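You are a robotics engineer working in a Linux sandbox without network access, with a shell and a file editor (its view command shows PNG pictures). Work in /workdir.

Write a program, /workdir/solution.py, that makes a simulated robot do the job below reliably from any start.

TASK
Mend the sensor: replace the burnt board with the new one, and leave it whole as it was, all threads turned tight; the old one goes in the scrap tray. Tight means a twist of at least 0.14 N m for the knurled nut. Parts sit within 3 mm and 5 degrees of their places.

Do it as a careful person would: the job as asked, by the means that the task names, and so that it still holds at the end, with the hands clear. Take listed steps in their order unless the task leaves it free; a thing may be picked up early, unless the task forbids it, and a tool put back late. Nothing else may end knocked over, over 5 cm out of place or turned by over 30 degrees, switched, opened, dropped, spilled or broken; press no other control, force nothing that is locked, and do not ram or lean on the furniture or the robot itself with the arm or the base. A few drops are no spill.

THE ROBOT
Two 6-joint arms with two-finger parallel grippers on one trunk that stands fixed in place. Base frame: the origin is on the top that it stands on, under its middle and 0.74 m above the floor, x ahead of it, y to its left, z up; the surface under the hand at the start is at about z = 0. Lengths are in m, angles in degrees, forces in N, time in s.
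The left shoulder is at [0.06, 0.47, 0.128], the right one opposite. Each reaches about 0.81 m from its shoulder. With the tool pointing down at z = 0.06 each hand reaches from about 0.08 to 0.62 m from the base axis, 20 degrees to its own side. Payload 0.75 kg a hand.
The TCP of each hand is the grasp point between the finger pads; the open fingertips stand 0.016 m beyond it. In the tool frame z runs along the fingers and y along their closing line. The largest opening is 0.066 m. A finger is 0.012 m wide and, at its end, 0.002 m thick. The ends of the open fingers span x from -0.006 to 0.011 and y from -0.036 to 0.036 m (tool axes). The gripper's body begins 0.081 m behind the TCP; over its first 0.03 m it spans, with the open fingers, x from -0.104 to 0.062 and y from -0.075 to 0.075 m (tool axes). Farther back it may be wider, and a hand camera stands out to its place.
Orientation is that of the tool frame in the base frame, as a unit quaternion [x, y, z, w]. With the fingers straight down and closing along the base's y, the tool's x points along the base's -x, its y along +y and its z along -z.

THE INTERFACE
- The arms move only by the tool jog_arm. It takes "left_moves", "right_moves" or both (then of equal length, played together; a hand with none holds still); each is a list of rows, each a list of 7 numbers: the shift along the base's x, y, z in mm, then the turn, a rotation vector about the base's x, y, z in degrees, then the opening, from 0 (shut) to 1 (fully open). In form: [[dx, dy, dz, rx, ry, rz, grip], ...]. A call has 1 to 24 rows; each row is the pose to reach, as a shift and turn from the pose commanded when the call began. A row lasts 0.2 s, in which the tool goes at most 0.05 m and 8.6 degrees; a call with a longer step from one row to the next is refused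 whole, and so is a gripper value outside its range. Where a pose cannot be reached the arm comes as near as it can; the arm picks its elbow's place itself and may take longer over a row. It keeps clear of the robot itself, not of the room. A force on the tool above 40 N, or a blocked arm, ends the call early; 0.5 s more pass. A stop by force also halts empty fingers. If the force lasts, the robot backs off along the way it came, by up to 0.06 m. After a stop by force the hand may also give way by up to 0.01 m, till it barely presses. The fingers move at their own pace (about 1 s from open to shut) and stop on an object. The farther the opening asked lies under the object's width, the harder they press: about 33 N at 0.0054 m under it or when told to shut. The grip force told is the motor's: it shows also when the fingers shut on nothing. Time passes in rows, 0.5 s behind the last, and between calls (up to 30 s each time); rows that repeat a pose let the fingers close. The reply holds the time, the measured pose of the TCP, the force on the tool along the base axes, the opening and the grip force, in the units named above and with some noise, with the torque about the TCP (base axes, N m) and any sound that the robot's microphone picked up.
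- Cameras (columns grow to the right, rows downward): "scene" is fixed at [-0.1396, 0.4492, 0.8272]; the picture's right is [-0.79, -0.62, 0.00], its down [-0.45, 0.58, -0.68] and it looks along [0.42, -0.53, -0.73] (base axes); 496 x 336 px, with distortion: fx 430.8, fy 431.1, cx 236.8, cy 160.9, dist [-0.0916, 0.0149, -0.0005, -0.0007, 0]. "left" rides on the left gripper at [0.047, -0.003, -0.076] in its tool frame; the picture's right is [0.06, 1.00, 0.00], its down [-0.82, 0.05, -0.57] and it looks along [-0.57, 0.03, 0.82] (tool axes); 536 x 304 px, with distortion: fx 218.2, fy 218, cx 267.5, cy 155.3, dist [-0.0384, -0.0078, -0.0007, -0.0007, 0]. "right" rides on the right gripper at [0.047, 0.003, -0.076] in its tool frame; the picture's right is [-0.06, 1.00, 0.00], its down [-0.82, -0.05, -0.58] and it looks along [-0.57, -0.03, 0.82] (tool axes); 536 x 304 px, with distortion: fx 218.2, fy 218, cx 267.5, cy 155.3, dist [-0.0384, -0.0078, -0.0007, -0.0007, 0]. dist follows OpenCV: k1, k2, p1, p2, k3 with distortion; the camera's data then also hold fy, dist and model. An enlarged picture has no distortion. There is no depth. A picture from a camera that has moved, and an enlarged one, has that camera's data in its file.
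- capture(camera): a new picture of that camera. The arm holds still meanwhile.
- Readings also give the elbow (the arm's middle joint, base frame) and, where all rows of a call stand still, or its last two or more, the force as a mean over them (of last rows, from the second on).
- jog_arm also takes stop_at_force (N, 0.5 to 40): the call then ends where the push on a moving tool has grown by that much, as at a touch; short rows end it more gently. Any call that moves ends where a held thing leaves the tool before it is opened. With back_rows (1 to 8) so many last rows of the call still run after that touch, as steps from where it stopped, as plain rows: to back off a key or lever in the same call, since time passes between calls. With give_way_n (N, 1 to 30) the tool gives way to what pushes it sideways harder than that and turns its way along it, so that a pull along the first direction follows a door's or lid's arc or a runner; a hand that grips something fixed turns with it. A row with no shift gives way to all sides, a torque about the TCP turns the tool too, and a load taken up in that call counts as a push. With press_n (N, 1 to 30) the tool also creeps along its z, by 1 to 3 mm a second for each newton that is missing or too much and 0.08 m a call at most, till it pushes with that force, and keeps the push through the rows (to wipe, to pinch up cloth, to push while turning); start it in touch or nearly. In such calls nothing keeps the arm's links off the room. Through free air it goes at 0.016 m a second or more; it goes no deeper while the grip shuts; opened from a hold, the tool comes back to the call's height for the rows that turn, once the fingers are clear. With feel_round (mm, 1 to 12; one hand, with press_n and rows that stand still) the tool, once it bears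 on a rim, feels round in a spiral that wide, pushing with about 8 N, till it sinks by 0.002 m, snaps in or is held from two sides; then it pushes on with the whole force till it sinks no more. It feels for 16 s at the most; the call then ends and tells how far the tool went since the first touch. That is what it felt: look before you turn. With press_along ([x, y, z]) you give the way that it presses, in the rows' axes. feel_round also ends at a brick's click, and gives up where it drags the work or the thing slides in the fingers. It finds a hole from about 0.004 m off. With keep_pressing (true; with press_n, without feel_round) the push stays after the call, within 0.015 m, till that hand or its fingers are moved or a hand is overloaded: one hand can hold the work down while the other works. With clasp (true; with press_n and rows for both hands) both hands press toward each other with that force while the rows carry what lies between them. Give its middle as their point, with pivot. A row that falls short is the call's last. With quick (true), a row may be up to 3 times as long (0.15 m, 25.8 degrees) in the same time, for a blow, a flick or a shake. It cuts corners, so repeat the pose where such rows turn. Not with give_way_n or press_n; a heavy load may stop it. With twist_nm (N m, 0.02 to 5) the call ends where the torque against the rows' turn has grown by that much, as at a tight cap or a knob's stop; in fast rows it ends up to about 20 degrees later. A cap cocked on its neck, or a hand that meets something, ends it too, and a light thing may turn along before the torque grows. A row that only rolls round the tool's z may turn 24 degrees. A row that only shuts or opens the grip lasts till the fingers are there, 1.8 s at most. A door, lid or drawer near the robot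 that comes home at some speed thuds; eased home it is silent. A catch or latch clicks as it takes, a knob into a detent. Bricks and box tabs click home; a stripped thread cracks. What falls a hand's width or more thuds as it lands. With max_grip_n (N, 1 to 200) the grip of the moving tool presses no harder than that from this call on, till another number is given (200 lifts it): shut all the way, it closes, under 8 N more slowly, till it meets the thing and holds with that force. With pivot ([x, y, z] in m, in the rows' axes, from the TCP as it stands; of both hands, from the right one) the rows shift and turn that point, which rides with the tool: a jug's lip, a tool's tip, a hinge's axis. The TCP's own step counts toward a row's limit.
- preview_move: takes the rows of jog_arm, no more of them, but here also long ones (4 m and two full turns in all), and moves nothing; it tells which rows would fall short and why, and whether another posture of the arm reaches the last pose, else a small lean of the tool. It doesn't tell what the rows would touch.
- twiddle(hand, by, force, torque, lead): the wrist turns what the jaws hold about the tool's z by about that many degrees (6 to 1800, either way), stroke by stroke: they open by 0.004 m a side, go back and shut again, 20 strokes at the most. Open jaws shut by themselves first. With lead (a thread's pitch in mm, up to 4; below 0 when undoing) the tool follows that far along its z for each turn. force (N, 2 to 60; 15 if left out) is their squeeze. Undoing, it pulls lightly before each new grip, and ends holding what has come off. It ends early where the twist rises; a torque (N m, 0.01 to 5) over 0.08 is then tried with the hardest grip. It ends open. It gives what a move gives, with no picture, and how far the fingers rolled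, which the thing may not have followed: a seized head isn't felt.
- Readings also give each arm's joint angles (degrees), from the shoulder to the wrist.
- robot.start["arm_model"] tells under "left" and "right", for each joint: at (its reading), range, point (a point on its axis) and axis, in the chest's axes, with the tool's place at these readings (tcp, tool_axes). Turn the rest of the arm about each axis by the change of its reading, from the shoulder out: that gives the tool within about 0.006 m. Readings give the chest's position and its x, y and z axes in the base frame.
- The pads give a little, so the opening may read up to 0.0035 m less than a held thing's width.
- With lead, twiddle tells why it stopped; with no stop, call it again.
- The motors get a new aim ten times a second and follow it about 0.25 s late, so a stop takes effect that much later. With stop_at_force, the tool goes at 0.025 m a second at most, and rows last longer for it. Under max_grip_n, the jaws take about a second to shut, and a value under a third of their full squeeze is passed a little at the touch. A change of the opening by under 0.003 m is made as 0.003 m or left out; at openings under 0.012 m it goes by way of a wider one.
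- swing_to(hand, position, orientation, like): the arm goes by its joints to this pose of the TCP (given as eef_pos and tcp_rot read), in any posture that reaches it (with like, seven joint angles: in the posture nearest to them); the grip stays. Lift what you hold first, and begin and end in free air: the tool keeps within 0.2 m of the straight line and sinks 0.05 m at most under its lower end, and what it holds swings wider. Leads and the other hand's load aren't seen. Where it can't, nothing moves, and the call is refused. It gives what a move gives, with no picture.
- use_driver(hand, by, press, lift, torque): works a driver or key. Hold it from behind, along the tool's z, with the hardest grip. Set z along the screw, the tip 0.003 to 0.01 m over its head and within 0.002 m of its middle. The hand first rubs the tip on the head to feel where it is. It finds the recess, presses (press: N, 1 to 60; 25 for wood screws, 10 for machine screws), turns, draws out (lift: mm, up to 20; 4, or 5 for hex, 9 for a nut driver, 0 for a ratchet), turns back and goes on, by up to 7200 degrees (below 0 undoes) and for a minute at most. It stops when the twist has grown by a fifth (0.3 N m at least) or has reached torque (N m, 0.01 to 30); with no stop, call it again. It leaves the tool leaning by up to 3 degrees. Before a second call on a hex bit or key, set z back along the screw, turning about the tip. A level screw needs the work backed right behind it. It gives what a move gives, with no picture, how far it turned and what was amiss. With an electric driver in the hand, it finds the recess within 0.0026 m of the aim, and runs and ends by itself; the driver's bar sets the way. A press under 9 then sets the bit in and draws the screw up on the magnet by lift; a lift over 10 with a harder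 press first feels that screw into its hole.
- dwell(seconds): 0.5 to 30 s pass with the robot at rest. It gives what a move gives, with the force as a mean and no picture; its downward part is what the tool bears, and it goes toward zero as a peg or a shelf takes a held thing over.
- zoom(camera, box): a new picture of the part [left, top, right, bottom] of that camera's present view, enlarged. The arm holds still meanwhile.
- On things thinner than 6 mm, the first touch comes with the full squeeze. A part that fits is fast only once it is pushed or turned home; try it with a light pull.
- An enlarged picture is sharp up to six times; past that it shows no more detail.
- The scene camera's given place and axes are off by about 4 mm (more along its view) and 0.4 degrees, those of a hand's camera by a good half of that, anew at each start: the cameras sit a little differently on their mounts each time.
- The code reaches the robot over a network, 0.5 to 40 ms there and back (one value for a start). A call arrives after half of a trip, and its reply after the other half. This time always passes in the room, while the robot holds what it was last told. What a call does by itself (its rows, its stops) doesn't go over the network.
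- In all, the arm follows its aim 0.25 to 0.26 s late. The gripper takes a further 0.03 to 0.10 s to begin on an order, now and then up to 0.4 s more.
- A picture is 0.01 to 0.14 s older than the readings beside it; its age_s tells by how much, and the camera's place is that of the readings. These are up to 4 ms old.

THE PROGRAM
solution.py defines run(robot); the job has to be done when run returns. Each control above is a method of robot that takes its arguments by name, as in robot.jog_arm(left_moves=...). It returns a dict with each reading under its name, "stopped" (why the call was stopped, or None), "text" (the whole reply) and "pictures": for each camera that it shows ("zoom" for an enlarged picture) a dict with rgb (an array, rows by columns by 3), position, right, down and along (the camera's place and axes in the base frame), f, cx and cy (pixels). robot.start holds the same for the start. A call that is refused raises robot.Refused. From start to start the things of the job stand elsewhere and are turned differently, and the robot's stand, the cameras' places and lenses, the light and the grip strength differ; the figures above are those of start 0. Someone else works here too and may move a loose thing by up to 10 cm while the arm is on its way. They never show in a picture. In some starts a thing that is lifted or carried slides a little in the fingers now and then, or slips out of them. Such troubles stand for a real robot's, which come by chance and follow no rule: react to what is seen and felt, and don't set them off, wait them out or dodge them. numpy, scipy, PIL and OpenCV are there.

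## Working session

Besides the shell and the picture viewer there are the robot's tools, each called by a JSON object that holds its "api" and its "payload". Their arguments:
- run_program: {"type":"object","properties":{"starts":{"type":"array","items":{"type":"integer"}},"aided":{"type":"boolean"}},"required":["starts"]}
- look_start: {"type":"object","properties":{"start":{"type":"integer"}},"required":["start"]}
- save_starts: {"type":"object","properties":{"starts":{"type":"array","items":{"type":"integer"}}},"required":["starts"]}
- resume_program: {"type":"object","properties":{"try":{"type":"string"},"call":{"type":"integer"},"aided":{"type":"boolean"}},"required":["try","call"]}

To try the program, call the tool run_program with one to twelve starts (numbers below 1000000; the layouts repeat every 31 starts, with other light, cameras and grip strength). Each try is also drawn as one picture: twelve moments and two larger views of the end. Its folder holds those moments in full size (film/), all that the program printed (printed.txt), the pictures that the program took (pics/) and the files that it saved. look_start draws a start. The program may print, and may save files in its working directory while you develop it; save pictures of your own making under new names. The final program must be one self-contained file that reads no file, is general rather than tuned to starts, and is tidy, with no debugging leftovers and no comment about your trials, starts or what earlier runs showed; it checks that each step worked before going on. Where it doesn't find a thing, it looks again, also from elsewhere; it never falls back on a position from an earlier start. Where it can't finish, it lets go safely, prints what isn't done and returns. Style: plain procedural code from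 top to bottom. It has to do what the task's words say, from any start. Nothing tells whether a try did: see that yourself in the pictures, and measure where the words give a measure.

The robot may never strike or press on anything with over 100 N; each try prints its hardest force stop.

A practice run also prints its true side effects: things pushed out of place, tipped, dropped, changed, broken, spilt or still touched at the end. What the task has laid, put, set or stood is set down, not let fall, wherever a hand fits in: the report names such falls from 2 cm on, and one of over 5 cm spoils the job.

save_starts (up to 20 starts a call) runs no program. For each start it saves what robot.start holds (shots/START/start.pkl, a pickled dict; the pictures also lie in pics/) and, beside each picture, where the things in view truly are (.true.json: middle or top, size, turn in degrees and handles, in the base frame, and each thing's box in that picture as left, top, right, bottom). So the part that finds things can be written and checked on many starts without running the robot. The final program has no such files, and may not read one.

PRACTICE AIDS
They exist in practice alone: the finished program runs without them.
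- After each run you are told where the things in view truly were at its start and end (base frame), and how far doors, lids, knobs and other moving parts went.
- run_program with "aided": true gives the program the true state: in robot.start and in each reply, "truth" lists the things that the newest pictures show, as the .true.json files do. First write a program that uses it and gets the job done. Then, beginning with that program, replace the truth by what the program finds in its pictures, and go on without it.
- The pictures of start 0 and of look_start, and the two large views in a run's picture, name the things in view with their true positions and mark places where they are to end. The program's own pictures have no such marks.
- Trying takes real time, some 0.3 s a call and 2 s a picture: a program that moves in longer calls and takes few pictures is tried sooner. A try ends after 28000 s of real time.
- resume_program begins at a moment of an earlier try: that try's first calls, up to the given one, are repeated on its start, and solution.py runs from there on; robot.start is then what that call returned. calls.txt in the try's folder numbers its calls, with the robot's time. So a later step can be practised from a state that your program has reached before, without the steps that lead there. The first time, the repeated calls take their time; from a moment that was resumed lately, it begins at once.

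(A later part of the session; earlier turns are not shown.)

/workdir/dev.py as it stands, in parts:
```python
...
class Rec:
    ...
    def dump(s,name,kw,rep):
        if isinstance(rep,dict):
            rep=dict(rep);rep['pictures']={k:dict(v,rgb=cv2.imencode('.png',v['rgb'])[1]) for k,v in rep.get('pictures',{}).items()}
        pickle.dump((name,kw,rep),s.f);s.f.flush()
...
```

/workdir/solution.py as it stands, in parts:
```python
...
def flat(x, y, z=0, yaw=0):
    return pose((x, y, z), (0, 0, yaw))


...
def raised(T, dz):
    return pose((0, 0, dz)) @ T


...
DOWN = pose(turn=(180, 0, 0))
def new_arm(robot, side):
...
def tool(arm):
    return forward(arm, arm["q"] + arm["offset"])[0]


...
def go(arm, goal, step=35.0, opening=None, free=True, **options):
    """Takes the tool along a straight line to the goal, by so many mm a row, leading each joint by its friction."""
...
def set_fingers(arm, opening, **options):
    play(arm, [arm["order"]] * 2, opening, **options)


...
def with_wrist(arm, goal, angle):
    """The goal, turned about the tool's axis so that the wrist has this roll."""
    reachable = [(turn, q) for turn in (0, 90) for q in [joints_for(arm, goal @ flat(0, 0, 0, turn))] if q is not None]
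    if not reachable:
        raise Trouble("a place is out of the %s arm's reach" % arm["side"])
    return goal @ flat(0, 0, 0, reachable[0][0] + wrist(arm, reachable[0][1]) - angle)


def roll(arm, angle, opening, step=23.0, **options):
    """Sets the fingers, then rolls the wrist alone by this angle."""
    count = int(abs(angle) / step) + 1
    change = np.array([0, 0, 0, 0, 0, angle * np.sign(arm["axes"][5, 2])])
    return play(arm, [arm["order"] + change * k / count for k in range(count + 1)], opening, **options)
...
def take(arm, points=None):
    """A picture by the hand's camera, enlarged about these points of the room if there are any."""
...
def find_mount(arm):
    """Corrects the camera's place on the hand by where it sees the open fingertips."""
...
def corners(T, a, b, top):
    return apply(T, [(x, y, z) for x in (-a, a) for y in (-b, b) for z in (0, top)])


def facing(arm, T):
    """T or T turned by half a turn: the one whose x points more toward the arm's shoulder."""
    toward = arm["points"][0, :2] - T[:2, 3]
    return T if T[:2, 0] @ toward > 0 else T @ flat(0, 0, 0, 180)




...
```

View /workdir/tmp/m.png

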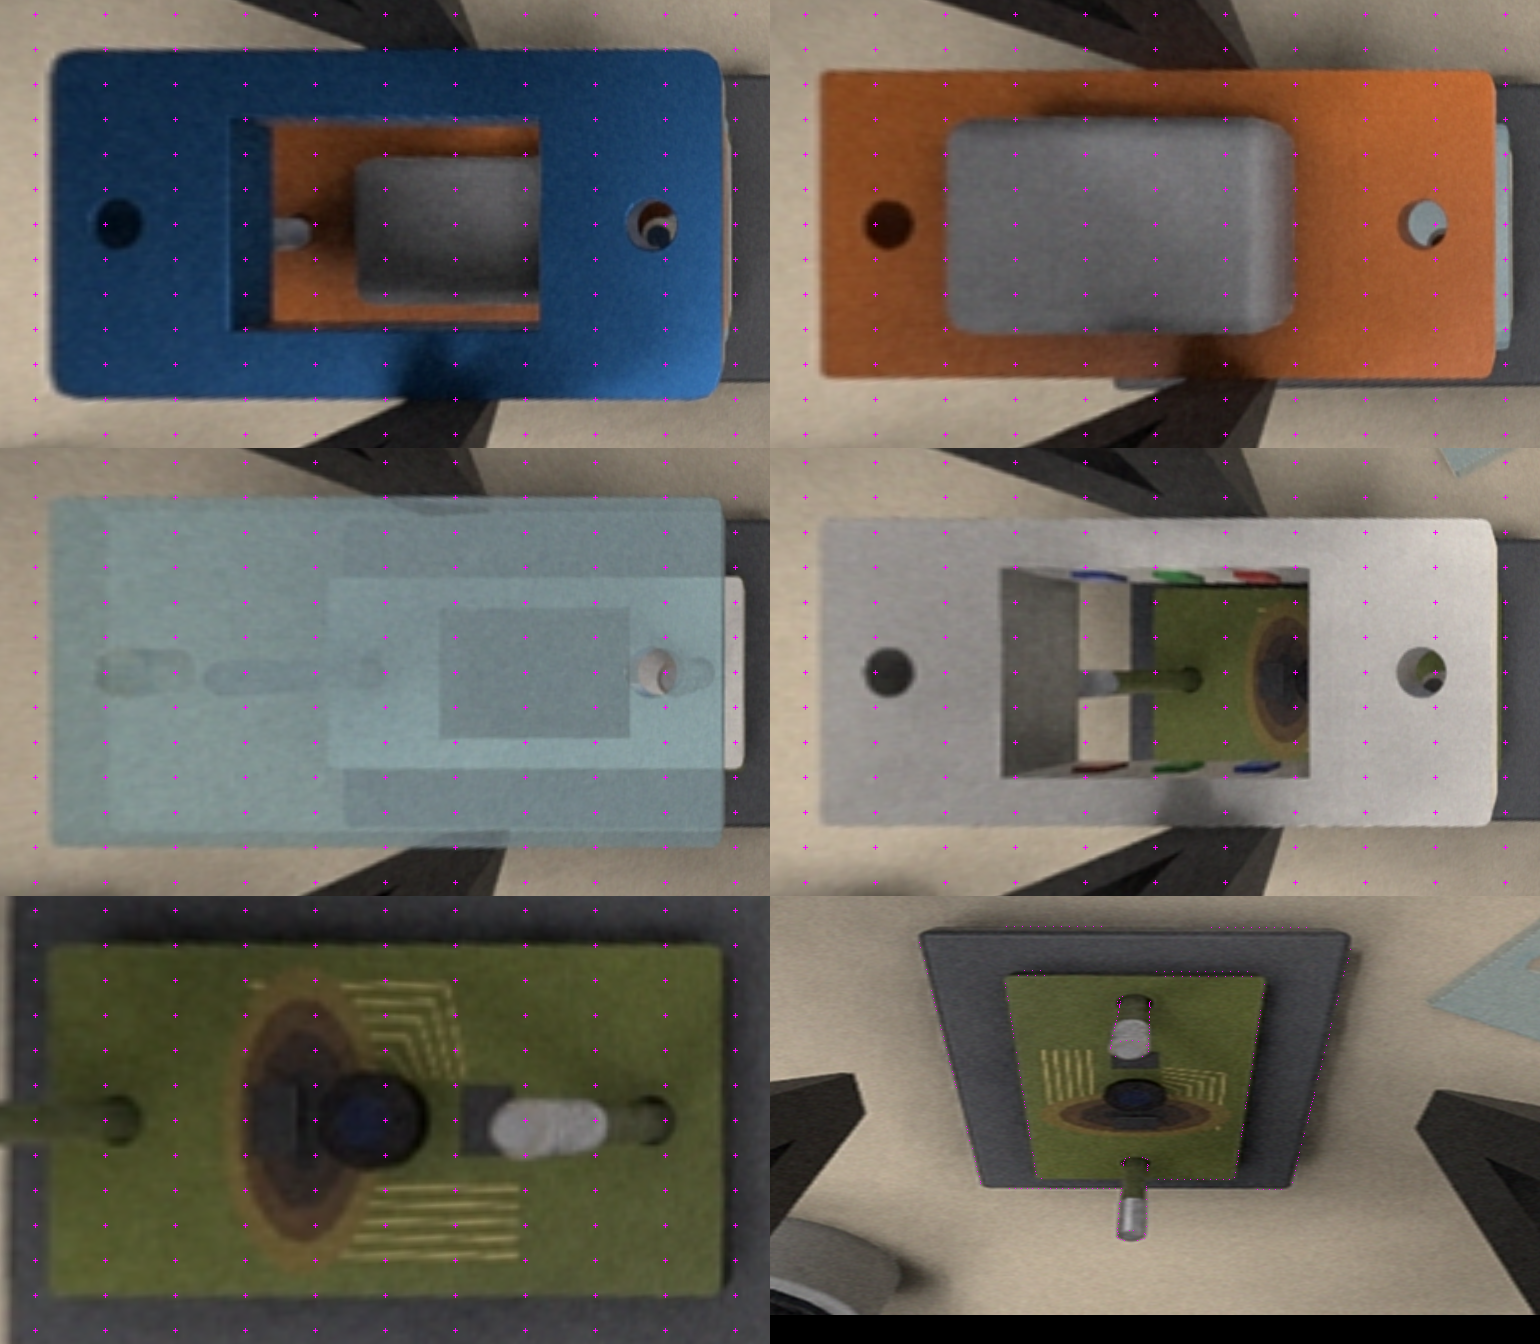

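```bash
cd /workdir && cat > e9.py <<'E'
def run(robot):
    robot=Rec(robot)
    arms={s:new_arm(robot,s) for s in('left','right')}
    def rest(arm):
        sg=np.sign(arm['points'][0,1]);go(arm,with_wrist(arm,flat(300,sg*480,280)@DOWN,0),45)
    rest(arms['right'])
    T={t['name']:t for t in robot.start['truth']}
    out=[]
    for side in ('left','right'):
        arm=arms[side];sg=np.sign(arm['points'][0,1])
        H=flat(230,sg*190,270)@DOWN
        go(arm,with_wrist(arm,H,-120),45);print(find_mount(arm))
        for k in range(3):
            if k: roll(arm,120,66)
            set_fingers(arm,66)
            out.append((side,take(arm)))
        T.update({t['name']:t for t in robot.truth})
        for name in (('board',) if side=='left' else ('scrap tray',)):
            c=T[name]['centre'];P=facing(arm,flat(c[0]*1000,c[1]*1000,0,T[name]['yaw']))
            for z in (170,90):
                go(arm,P@flat(30,0,z)@DOWN,45);out.append((name,take(arm,corners(P,70,50,20))))
        go(arm,raised(tool(arm),100));rest(arm)
    pickle.dump((out,T),open('survey.pkl','wb'))
E
cat src/[1-4]*.py dev.py e9.py > solution.py
```

```text
(no output)
```

{"api": "run_program", "payload": {"starts": [0,2,13,14,16,17,20,23,25,26,27,30], "aided": true}}

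```text
start 0: the program ran to its end; ended at 51 s after 35 calls; force stops 0; side effects: none; picture: runs/015_start0/film.png
truly, at the start (base frame, m): sensor base middle [0.186, 0.066, 0.041], turned -121.0 degrees; board middle [0.33, 0.262, 0.008], turned -96.0 degrees; lamp frame middle [0.186, 0.066, 0.036], turned -121.0 degrees; acrylic window middle [0.186, 0.066, 0.047], turned -121.0 degrees; gel carrier middle [0.186, 0.066, 0.06], turned -121.0 degrees; sensor bezel middle [0.186, 0.066, 0.063], turned -121.0 degrees; knurled nut middle [0.205, 0.098, 0.073], turned -121.0 degrees; knurled nut middle [0.166, 0.033, 0.073], turned -121.0 degrees; burnt board middle [0.186, 0.066, 0.028], turned -121.0 degrees; scrap top [0.312, -0.246, 0.004], turned -110.0 degrees; touch sensor leaflet middle [0.534, 0.088, 0.133], turned -81.0 degrees; scrap tray middle [0.312, -0.246, 0.013], turned -110.0 degrees; backdrop cloth middle [0.324, 0.508, 0.02], its own corners [[0.223, 0.583, 0.005], [0.269, 0.487, 0.001], [0.374, 0.417, 0.001], [0.364, 0.628, 0.001]], 28% lying open
truly, at the end (base frame, m): sensor base middle [0.186, 0.066, 0.041], turned -121.0 degrees; board middle [0.33, 0.262, 0.008], turned -96.0 degrees; lamp frame middle [0.186, 0.066, 0.036], turned -121.0 degrees; acrylic window middle [0.186, 0.066, 0.047], turned -121.0 degrees; gel carrier middle [0.186, 0.066, 0.06], turned -121.0 degrees; sensor bezel middle [0.186, 0.066, 0.063], turned -121.0 degrees; knurled nut middle [0.205, 0.098, 0.073], turned -121.0 degrees; knurled nut middle [0.166, 0.033, 0.073], turned -121.0 degrees; burnt board middle [0.186, 0.066, 0.028], turned -121.0 degrees; scrap top [0.312, -0.246, 0.004], turned -110.0 degrees; backdrop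 cloth middle [0.324, 0.508, 0.02], its own corners [[0.223, 0.583, 0.005], [0.269, 0.487, 0.001], [0.374, 0.417, 0.001], [0.364, 0.628, 0.001]], 28% lying open; scrap tray middle [0.312, -0.246, 0.013], turned -110.0 degrees
True
True

start 2: the program ran to its end; ended at 49 s after 35 calls; force stops 0; side effects: none; picture: runs/015_start2/film.png
truly, at the start (base frame, m): sensor base middle [0.144, -0.151, 0.041], turned -133.0 degrees; board middle [0.312, 0.21, 0.008], turned -89.0 degrees; lamp frame middle [0.144, -0.151, 0.036], turned -133.0 degrees; acrylic window middle [0.144, -0.151, 0.047], turned -133.0 degrees; gel carrier middle [0.144, -0.151, 0.06], turned -133.0 degrees; sensor bezel middle [0.144, -0.151, 0.063], turned -133.0 degrees; knurled nut middle [0.171, -0.123, 0.073], turned -133.0 degrees; knurled nut middle [0.118, -0.179, 0.073], turned -133.0 degrees; burnt board middle [0.144, -0.151, 0.028], turned -133.0 degrees; scrap top [0.334, -0.361, 0.004], turned -120.0 degrees; backdrop cloth middle [0.324, 0.408, 0.02], its own corners [[0.223, 0.483, 0.005], [0.269, 0.387, 0.001], [0.374, 0.317, 0.001], [0.364, 0.528, 0.001]], 28% lying open; scrap tray middle [0.334, -0.361, 0.013], turned -120.0 degrees
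truly, at the end (base frame, m): sensor base middle [0.144, -0.151, 0.041], turned -133.0 degrees; board middle [0.312, 0.21, 0.008], turned -89.0 degrees; lamp frame middle [0.144, -0.151, 0.036], turned -133.0 degrees; acrylic window middle [0.144, -0.151, 0.047], turned -133.0 degrees; gel carrier middle [0.144, -0.151, 0.06], turned -133.0 degrees; sensor bezel middle [0.144, -0.151, 0.063], turned -133.0 degrees; knurled nut middle [0.171, -0.123, 0.073], turned -133.0 degrees; knurled nut middle [0.118, -0.179, 0.073], turned -133.0 degrees; burnt board middle [0.144, -0.151, 0.028], turned -133.0 degrees; scrap top [0.334, -0.361, 0.004], turned -120.0 degrees; backdrop cloth middle [0.324, 0.408, 0.02], its own corners [[0.223, 0.483, 0.005], [0.269, 0.387, 0.001], [0.374, 0.317, 0.001], [0.364, 0.528, 0.001]], 28% lying open; scrap tray middle [0.334, -0.361, 0.013], turned -120.0 degrees
True
True

start 13: the program ran to its end; ended at 49 s after 35 calls; force stops 0; side effects: none; picture: runs/015_start13/film.png
truly, at the start (base frame, m): sensor base middle [0.288, -0.07, 0.041], turned -45.0 degrees; board middle [0.248, 0.208, 0.008], turned -85.0 degrees; lamp frame middle [0.288, -0.07, 0.036], turned -45.0 degrees; acrylic window middle [0.288, -0.07, 0.047], turned -45.0 degrees; gel carrier middle [0.288, -0.07, 0.06], turned -45.0 degrees; sensor bezel middle [0.288, -0.07, 0.063], turned -45.0 degrees; knurled nut middle [0.261, -0.043, 0.073], turned -45.0 degrees; knurled nut middle [0.315, -0.097, 0.073], turned -45.0 degrees; burnt board middle [0.288, -0.07, 0.028], turned -45.0 degrees; scrap top [0.279, -0.331, 0.004], turned -78.0 degrees; touch sensor leaflet middle [0.505, -0.049, 0.133], turned -82.0 degrees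; scrap tray middle [0.279, -0.331, 0.013], turned -78.0 degrees; backdrop cloth middle [0.274, 0.408, 0.02], its own corners [[0.173, 0.483, 0.005], [0.219, 0.387, 0.001], [0.324, 0.317, 0.001], [0.314, 0.528, 0.001]], 28% lying open
truly, at the end (base frame, m): sensor base middle [0.288, -0.07, 0.041], turned -45.0 degrees; board middle [0.248, 0.208, 0.008], turned -85.0 degrees; lamp frame middle [0.288, -0.07, 0.036], turned -45.0 degrees; acrylic window middle [0.288, -0.07, 0.047], turned -45.0 degrees; gel carrier middle [0.288, -0.07, 0.06], turned -45.0 degrees; sensor bezel middle [0.288, -0.07, 0.063], turned -45.0 degrees; knurled nut middle [0.261, -0.043, 0.073], turned -45.0 degrees; knurled nut middle [0.315, -0.097, 0.073], turned -45.0 degrees; burnt board middle [0.288, -0.07, 0.028], turned -45.0 degrees; scrap top [0.279, -0.331, 0.004], turned -78.0 degrees; backdrop cloth middle [0.274, 0.408, 0.02], its own corners [[0.173, 0.483, 0.005], [0.219, 0.387, 0.001], [0.324, 0.317, 0.001], [0.314, 0.528, 0.001]], 28% lying open; scrap tray middle [0.279, -0.331, 0.013], turned -78.0 degrees
True
True

start 14: the program ran to its end; ended at 50 s after 35 calls; force stops 0; side effects: none; picture: runs/015_start14/film.png
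truly, at the start (base frame, m): sensor base middle [0.135, -0.045, 0.041], turned -103.0 degrees; board middle [0.292, 0.282, 0.008], turned -94.0 degrees; lamp frame middle [0.135, -0.045, 0.036], turned -103.0 degrees; acrylic window middle [0.135, -0.045, 0.047], turned -103.0 degrees; gel carrier middle [0.135, -0.045, 0.06], turned -103.0 degrees; sensor bezel middle [0.135, -0.045, 0.063], turned -103.0 degrees; knurled nut middle [0.144, -0.008, 0.073], turned -103.0 degrees; knurled nut middle [0.127, -0.082, 0.073], turned -103.0 degrees; burnt board middle [0.135, -0.045, 0.028], turned -103.0 degrees; scrap top [0.296, -0.206, 0.004], turned -107.0 degrees; touch sensor leaflet middle [0.518, 0.016, 0.133], turned -96.0 degrees; scrap tray middle [0.296, -0.206, 0.013], turned -107.0 degrees
truly, at the end (base frame, m): sensor base middle [0.135, -0.045, 0.041], turned -103.0 degrees; board middle [0.292, 0.282, 0.008], turned -94.0 degrees; lamp frame middle [0.135, -0.045, 0.036], turned -103.0 degrees; acrylic window middle [0.135, -0.045, 0.047], turned -103.0 degrees; gel carrier middle [0.135, -0.045, 0.06], turned -103.0 degrees; sensor bezel middle [0.135, -0.045, 0.063], turned -103.0 degrees; knurled nut middle [0.144, -0.008, 0.073], turned -103.0 degrees; knurled nut middle [0.127, -0.082, 0.073], turned -103.0 degrees; burnt board middle [0.135, -0.045, 0.028], turned -103.0 degrees; scrap top [0.296, -0.206, 0.004], turned -107.0 degrees; backdrop cloth middle [0.324, 0.508, 0.02], its own corners [[0.223, 0.583, 0.005], [0.269, 0.487, 0.001], [0.374, 0.417, 0.001], [0.364, 0.628, 0.001]], 28% lying open; scrap tray middle [0.296, -0.206, 0.013], turned -107.0 degrees
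True
True

start 16: the program ran to its end; ended at 49 s after 35 calls; force stops 0; side effects: none; picture: runs/015_start16/film.png
truly, at the start (base frame, m): sensor base middle [0.11, 0.196, 0.041], turned -137.0 degrees; board middle [0.294, 0.298, 0.008], turned -90.0 degrees; lamp frame middle [0.11, 0.196, 0.036], turned -137.0 degrees; acrylic window middle [0.11, 0.196, 0.047], turned -137.0 degrees; gel carrier middle [0.11, 0.196, 0.06], turned -137.0 degrees; sensor bezel middle [0.11, 0.196, 0.063], turned -137.0 degrees; knurled nut middle [0.138, 0.222, 0.073], turned -137.0 degrees; knurled nut middle [0.083, 0.17, 0.073], turned -137.0 degrees; burnt board middle [0.11, 0.196, 0.028], turned -137.0 degrees; scrap top [0.268, -0.2, 0.004], turned -60.0 degrees; scrap tray middle [0.268, -0.2, 0.013], turned -60.0 degrees; backdrop cloth middle [0.324, 0.508, 0.02], its own corners [[0.223, 0.583, 0.005], [0.269, 0.487, 0.001], [0.374, 0.417, 0.001], [0.364, 0.628, 0.001]], 28% lying open; touch sensor leaflet middle [0.554, 0.133, 0.133], turned -92.0 degrees
truly, at the end (base frame, m): sensor base middle [0.11, 0.196, 0.041], turned -137.0 degrees; board middle [0.294, 0.298, 0.008], turned -90.0 degrees; lamp frame middle [0.11, 0.196, 0.036], turned -137.0 degrees; acrylic window middle [0.11, 0.196, 0.047], turned -137.0 degrees; gel carrier middle [0.11, 0.196, 0.06], turned -137.0 degrees; sensor bezel middle [0.11, 0.196, 0.063], turned -137.0 degrees; knurled nut middle [0.138, 0.222, 0.073], turned -137.0 degrees; knurled nut middle [0.083, 0.17, 0.073], turned -137.0 degrees; burnt board middle [0.11, 0.196, 0.028], turned -137.0 degrees; scrap top [0.268, -0.2, 0.004], turned -60.0 degrees; backdrop cloth middle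 [0.324, 0.508, 0.02], its own corners [[0.223, 0.583, 0.005], [0.269, 0.487, 0.001], [0.374, 0.417, 0.001], [0.364, 0.628, 0.001]], 28% lying open; scrap tray middle [0.268, -0.2, 0.013], turned -60.0 degrees
True
True

start 17: the program ran to its end; ended at 49 s after 35 calls; force stops 0; side effects: none; picture: runs/015_start17/film.png
truly, at the start (base frame, m): sensor base middle [0.133, 0.17, 0.041], turned -154.0 degrees; board middle [0.333, 0.27, 0.008], turned -102.0 degrees; lamp frame middle [0.133, 0.17, 0.036], turned -154.0 degrees; acrylic window middle [0.133, 0.17, 0.047], turned -154.0 degrees; gel carrier middle [0.133, 0.17, 0.06], turned -154.0 degrees; sensor bezel middle [0.133, 0.17, 0.063], turned -154.0 degrees; knurled nut middle [0.168, 0.186, 0.073], turned -154.0 degrees; knurled nut middle [0.099, 0.153, 0.073], turned -154.0 degrees; burnt board middle [0.133, 0.17, 0.028], turned -154.0 degrees; scrap top [0.325, -0.137, 0.004], turned -95.0 degrees; backdrop cloth middle [0.324, 0.508, 0.02], its own corners [[0.223, 0.583, 0.005], [0.269, 0.487, 0.001], [0.374, 0.417, 0.001], [0.364, 0.628, 0.001]], 28% lying open; touch sensor leaflet middle [0.548, 0.166, 0.133], turned -89.0 degrees; scrap tray middle [0.325, -0.137, 0.013], turned -95.0 degrees
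truly, at the end (base frame, m): sensor base middle [0.133, 0.17, 0.041], turned -154.0 degrees; board middle [0.333, 0.27, 0.008], turned -102.0 degrees; lamp frame middle [0.133, 0.17, 0.036], turned -154.0 degrees; acrylic window middle [0.133, 0.17, 0.047], turned -154.0 degrees; gel carrier middle [0.133, 0.17, 0.06], turned -154.0 degrees; sensor bezel middle [0.133, 0.17, 0.063], turned -154.0 degrees; knurled nut middle [0.168, 0.186, 0.073], turned -154.0 degrees; knurled nut middle [0.099, 0.153, 0.073], turned -154.0 degrees; burnt board middle [0.133, 0.17, 0.028], turned -154.0 degrees; scrap top [0.325, -0.137, 0.004], turned -95.0 degrees; backdrop cloth middle [0.324, 0.508, 0.02], its own corners [[0.223, 0.583, 0.005], [0.269, 0.487, 0.001], [0.374, 0.417, 0.001], [0.364, 0.628, 0.001]], 28% lying open; scrap tray middle [0.325, -0.137, 0.013], turned -95.0 degrees; touch sensor leaflet middle [0.548, 0.166, 0.133], turned -89.0 degrees
True
True

start 20: the program ran to its end; ended at 50 s after 35 calls; force stops 0; side effects: none; picture: runs/015_start20/film.png
truly, at the start (base frame, m): sensor base middle [0.345, 0.093, 0.041], turned -76.0 degrees; board middle [0.285, 0.286, 0.008], turned -82.0 degrees; lamp frame middle [0.345, 0.093, 0.036], turned -76.0 degrees; acrylic window middle [0.345, 0.093, 0.047], turned -76.0 degrees; gel carrier middle [0.345, 0.093, 0.06], turned -76.0 degrees; sensor bezel middle [0.345, 0.093, 0.063], turned -76.0 degrees; knurled nut middle [0.336, 0.13, 0.073], turned -76.0 degrees; knurled nut middle [0.354, 0.057, 0.073], turned -76.0 degrees; burnt board middle [0.345, 0.093, 0.028], turned -76.0 degrees; scrap top [0.277, -0.201, 0.004], turned -74.0 degrees; touch sensor leaflet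 middle [0.548, 0.039, 0.133], turned -98.0 degrees; scrap tray middle [0.277, -0.201, 0.013], turned -74.0 degrees; backdrop cloth middle [0.324, 0.508, 0.02], its own corners [[0.223, 0.583, 0.005], [0.269, 0.487, 0.001], [0.374, 0.417, 0.001], [0.364, 0.628, 0.001]], 28% lying open
truly, at the end (base frame, m): sensor base middle [0.345, 0.093, 0.041], turned -76.0 degrees; board middle [0.285, 0.286, 0.008], turned -82.0 degrees; lamp frame middle [0.345, 0.093, 0.036], turned -76.0 degrees; acrylic window middle [0.345, 0.093, 0.047], turned -76.0 degrees; gel carrier middle [0.345, 0.093, 0.06], turned -76.0 degrees; sensor bezel middle [0.345, 0.093, 0.063], turned -76.0 degrees; knurled nut middle [0.336, 0.13, 0.073], turned -76.0 degrees; knurled nut middle [0.354, 0.057, 0.073], turned -76.0 degrees; burnt board middle [0.345, 0.093, 0.028], turned -76.0 degrees; scrap top [0.277, -0.201, 0.004], turned -74.0 degrees; backdrop cloth middle [0.324, 0.508, 0.02], its own corners [[0.223, 0.583, 0.005], [0.269, 0.487, 0.001], [0.374, 0.417, 0.001], [0.364, 0.628, 0.001]], 28% lying open; scrap tray middle [0.277, -0.201, 0.013], turned -74.0 degrees
True
True

start 23: the program ran to its end; ended at 50 s after 35 calls; force stops 0; side effects: none; picture: runs/015_start23/film.png
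truly, at the start (base frame, m): sensor base middle [0.359, 0.052, 0.041], turned -98.0 degrees; board middle [0.324, 0.235, 0.008], turned -97.0 degrees; lamp frame middle [0.359, 0.052, 0.036], turned -98.0 degrees; acrylic window middle [0.359, 0.052, 0.047], turned -98.0 degrees; gel carrier middle [0.359, 0.052, 0.06], turned -98.0 degrees; sensor bezel middle [0.359, 0.052, 0.063], turned -98.0 degrees; knurled nut middle [0.365, 0.089, 0.073], turned -98.0 degrees; knurled nut middle [0.354, 0.014, 0.073], turned -98.0 degrees; burnt board middle [0.359, 0.052, 0.028], turned -98.0 degrees; scrap top [0.331, -0.285, 0.004], turned -78.0 degrees; touch sensor leaflet middle [0.534, 0.041, 0.133], turned -93.0 degrees; scrap tray middle [0.331, -0.285, 0.013], turned -78.0 degrees; backdrop cloth middle [0.324, 0.458, 0.02], its own corners [[0.223, 0.533, 0.005], [0.269, 0.437, 0.001], [0.374, 0.367, 0.001], [0.364, 0.578, 0.001]], 28% lying open
truly, at the end (base frame, m): sensor base middle [0.359, 0.052, 0.041], turned -98.0 degrees; board middle [0.324, 0.235, 0.008], turned -97.0 degrees; lamp frame middle [0.359, 0.052, 0.036], turned -98.0 degrees; acrylic window middle [0.359, 0.052, 0.047], turned -98.0 degrees; gel carrier middle [0.359, 0.052, 0.06], turned -98.0 degrees; sensor bezel middle [0.359, 0.052, 0.063], turned -98.0 degrees; knurled nut middle [0.365, 0.089, 0.073], turned -98.0 degrees; knurled nut middle [0.354, 0.014, 0.073], turned -98.0 degrees; burnt board middle [0.359, 0.052, 0.028], turned -98.0 degrees; scrap top [0.331, -0.285, 0.004], turned -78.0 degrees; backdrop cloth middle [0.324, 0.458, 0.02], its own corners [[0.223, 0.533, 0.005], [0.269, 0.437, 0.001], [0.374, 0.367, 0.001], [0.364, 0.578, 0.001]], 28% lying open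; scrap tray middle [0.331, -0.285, 0.013], turned -78.0 degrees
True
True

start 25: the program ran to its end; ended at 50 s after 35 calls; force stops 0; side effects: none; picture: runs/015_start25/film.png
truly, at the start (base frame, m): sensor base middle [0.136, -0.071, 0.041], turned -126.0 degrees; board middle [0.309, 0.211, 0.008], turned -95.0 degrees; lamp frame middle [0.136, -0.071, 0.036], turned -126.0 degrees; acrylic window middle [0.136, -0.071, 0.047], turned -126.0 degrees; gel carrier middle [0.136, -0.071, 0.06], turned -126.0 degrees; sensor bezel middle [0.136, -0.071, 0.063], turned -126.0 degrees; knurled nut middle [0.158, -0.04, 0.073], turned -126.0 degrees; knurled nut middle [0.114, -0.102, 0.073], turned -126.0 degrees; burnt board middle [0.136, -0.071, 0.028], turned -126.0 degrees; scrap top [0.293, -0.248, 0.004], turned -88.0 degrees; backdrop cloth middle [0.324, 0.408, 0.02], its own corners [[0.223, 0.483, 0.005], [0.269, 0.387, 0.001], [0.374, 0.317, 0.001], [0.364, 0.528, 0.001]], 28% lying open; scrap tray middle [0.293, -0.248, 0.013], turned -88.0 degrees; touch sensor leaflet middle [0.53, 0.067, 0.133], turned -69.0 degrees
truly, at the end (base frame, m): sensor base middle [0.136, -0.071, 0.041], turned -126.0 degrees; board middle [0.309, 0.211, 0.008], turned -95.0 degrees; lamp frame middle [0.136, -0.071, 0.036], turned -126.0 degrees; acrylic window middle [0.136, -0.071, 0.047], turned -126.0 degrees; gel carrier middle [0.136, -0.071, 0.06], turned -126.0 degrees; sensor bezel middle [0.136, -0.071, 0.063], turned -126.0 degrees; knurled nut middle [0.158, -0.04, 0.073], turned -126.0 degrees; knurled nut middle [0.114, -0.102, 0.073], turned -126.0 degrees; burnt board middle [0.136, -0.071, 0.028], turned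 -126.0 degrees; scrap top [0.293, -0.248, 0.004], turned -88.0 degrees; backdrop cloth middle [0.324, 0.408, 0.02], its own corners [[0.223, 0.483, 0.005], [0.269, 0.387, 0.001], [0.374, 0.317, 0.001], [0.364, 0.528, 0.001]], 28% lying open; scrap tray middle [0.293, -0.248, 0.013], turned -88.0 degrees
True
True

start 26: the program ran to its end; ended at 49 s after 35 calls; force stops 0; side effects: none; picture: runs/015_start26/film.png
truly, at the start (base frame, m): sensor base middle [0.12, -0.156, 0.041], turned -143.0 degrees; board middle [0.294, 0.195, 0.008], turned -91.0 degrees; lamp frame middle [0.12, -0.156, 0.036], turned -143.0 degrees; acrylic window middle [0.12, -0.156, 0.047], turned -143.0 degrees; gel carrier middle [0.12, -0.156, 0.06], turned -143.0 degrees; sensor bezel middle [0.12, -0.156, 0.063], turned -143.0 degrees; knurled nut middle [0.15, -0.133, 0.073], turned -143.0 degrees; knurled nut middle [0.089, -0.178, 0.073], turned -143.0 degrees; burnt board middle [0.12, -0.156, 0.028], turned -143.0 degrees; scrap top [0.298, -0.223, 0.004], turned -79.0 degrees; backdrop cloth middle [0.324, 0.408, 0.02], its own corners [[0.223, 0.483, 0.005], [0.269, 0.387, 0.001], [0.374, 0.317, 0.001], [0.364, 0.528, 0.001]], 28% lying open; scrap tray middle [0.298, -0.223, 0.013], turned -79.0 degrees
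truly, at the end (base frame, m): sensor base middle [0.12, -0.156, 0.041], turned -143.0 degrees; board middle [0.294, 0.195, 0.008], turned -91.0 degrees; lamp frame middle [0.12, -0.156, 0.036], turned -143.0 degrees; acrylic window middle [0.12, -0.156, 0.047], turned -143.0 degrees; gel carrier middle [0.12, -0.156, 0.06], turned -143.0 degrees; sensor bezel middle [0.12, -0.156, 0.063], turned -143.0 degrees; knurled nut middle [0.15, -0.133, 0.073], turned -143.0 degrees; knurled nut middle [0.089, -0.178, 0.073], turned -143.0 degrees; burnt board middle [0.12, -0.156, 0.028], turned -143.0 degrees; scrap top [0.298, -0.223, 0.004], turned -79.0 degrees; backdrop cloth middle [0.324, 0.408, 0.02], its own corners [[0.223, 0.483, 0.005], [0.269, 0.387, 0.001], [0.374, 0.317, 0.001], [0.364, 0.528, 0.001]], 28% lying open; scrap tray middle [0.298, -0.223, 0.013], turned -79.0 degrees
True
True

start 27: the program ran to its end; ended at 49 s after 35 calls; force stops 0; side effects: none; picture: runs/015_start27/film.png
truly, at the start (base frame, m): sensor base middle [0.221, -0.011, 0.041], turned -112.0 degrees; board middle [0.314, 0.306, 0.008], turned -86.0 degrees; lamp frame middle [0.221, -0.011, 0.036], turned -112.0 degrees; acrylic window middle [0.221, -0.011, 0.047], turned -112.0 degrees; gel carrier middle [0.221, -0.011, 0.06], turned -112.0 degrees; sensor bezel middle [0.221, -0.011, 0.063], turned -112.0 degrees; knurled nut middle [0.235, 0.025, 0.073], turned -112.0 degrees; knurled nut middle [0.207, -0.046, 0.073], turned -112.0 degrees; burnt board middle [0.221, -0.011, 0.028], turned -112.0 degrees; scrap top [0.309, -0.195, 0.004], turned -68.0 degrees; touch sensor leaflet middle [0.525, -0.021, 0.133], turned -87.0 degrees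; scrap tray middle [0.309, -0.195, 0.013], turned -68.0 degrees
truly, at the end (base frame, m): sensor base middle [0.221, -0.011, 0.041], turned -112.0 degrees; board middle [0.314, 0.306, 0.008], turned -86.0 degrees; lamp frame middle [0.221, -0.011, 0.036], turned -112.0 degrees; acrylic window middle [0.221, -0.011, 0.047], turned -112.0 degrees; gel carrier middle [0.221, -0.011, 0.06], turned -112.0 degrees; sensor bezel middle [0.221, -0.011, 0.063], turned -112.0 degrees; knurled nut middle [0.235, 0.025, 0.073], turned -112.0 degrees; knurled nut middle [0.207, -0.046, 0.073], turned -112.0 degrees; burnt board middle [0.221, -0.011, 0.028], turned -112.0 degrees; scrap top [0.309, -0.195, 0.004], turned -68.0 degrees; backdrop cloth middle [0.324, 0.508, 0.02], its own corners [[0.223, 0.583, 0.005], [0.269, 0.487, 0.001], [0.374, 0.417, 0.001], [0.364, 0.628, 0.001]], 28% lying open; scrap tray middle [0.309, -0.195, 0.013], turned -68.0 degrees
True
True

start 30: the program ran to its end; ended at 50 s after 35 calls; force stops 0; side effects: none; picture: runs/015_start30/film.png
truly, at the start (base frame, m): sensor base middle [0.238, 0.003, 0.041], turned -83.0 degrees; board middle [0.291, 0.3, 0.008], turned -87.0 degrees; lamp frame middle [0.238, 0.003, 0.036], turned -83.0 degrees; acrylic window middle [0.238, 0.003, 0.047], turned -83.0 degrees; gel carrier middle [0.238, 0.003, 0.06], turned -83.0 degrees; sensor bezel middle [0.238, 0.003, 0.063], turned -83.0 degrees; knurled nut middle [0.233, 0.04, 0.073], turned -83.0 degrees; knurled nut middle [0.243, -0.035, 0.073], turned -83.0 degrees; burnt board middle [0.238, 0.003, 0.028], turned -83.0 degrees; scrap top [0.333, -0.228, 0.004], turned -83.0 degrees; scrap tray middle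 [0.333, -0.228, 0.013], turned -83.0 degrees; touch sensor leaflet middle [0.542, 0.011, 0.133], turned -100.0 degrees
truly, at the end (base frame, m): sensor base middle [0.238, 0.003, 0.041], turned -83.0 degrees; board middle [0.291, 0.3, 0.008], turned -87.0 degrees; lamp frame middle [0.238, 0.003, 0.036], turned -83.0 degrees; acrylic window middle [0.238, 0.003, 0.047], turned -83.0 degrees; gel carrier middle [0.238, 0.003, 0.06], turned -83.0 degrees; sensor bezel middle [0.238, 0.003, 0.063], turned -83.0 degrees; knurled nut middle [0.233, 0.04, 0.073], turned -83.0 degrees; knurled nut middle [0.243, -0.035, 0.073], turned -83.0 degrees; burnt board middle [0.238, 0.003, 0.028], turned -83.0 degrees; scrap top [0.333, -0.228, 0.004], turned -83.0 degrees; backdrop cloth middle [0.324, 0.508, 0.02], its own corners [[0.223, 0.583, 0.005], [0.269, 0.487, 0.001], [0.374, 0.417, 0.001], [0.364, 0.628, 0.001]], 28% lying open; scrap tray middle [0.333, -0.228, 0.013], turned -83.0 degrees
True
True
```

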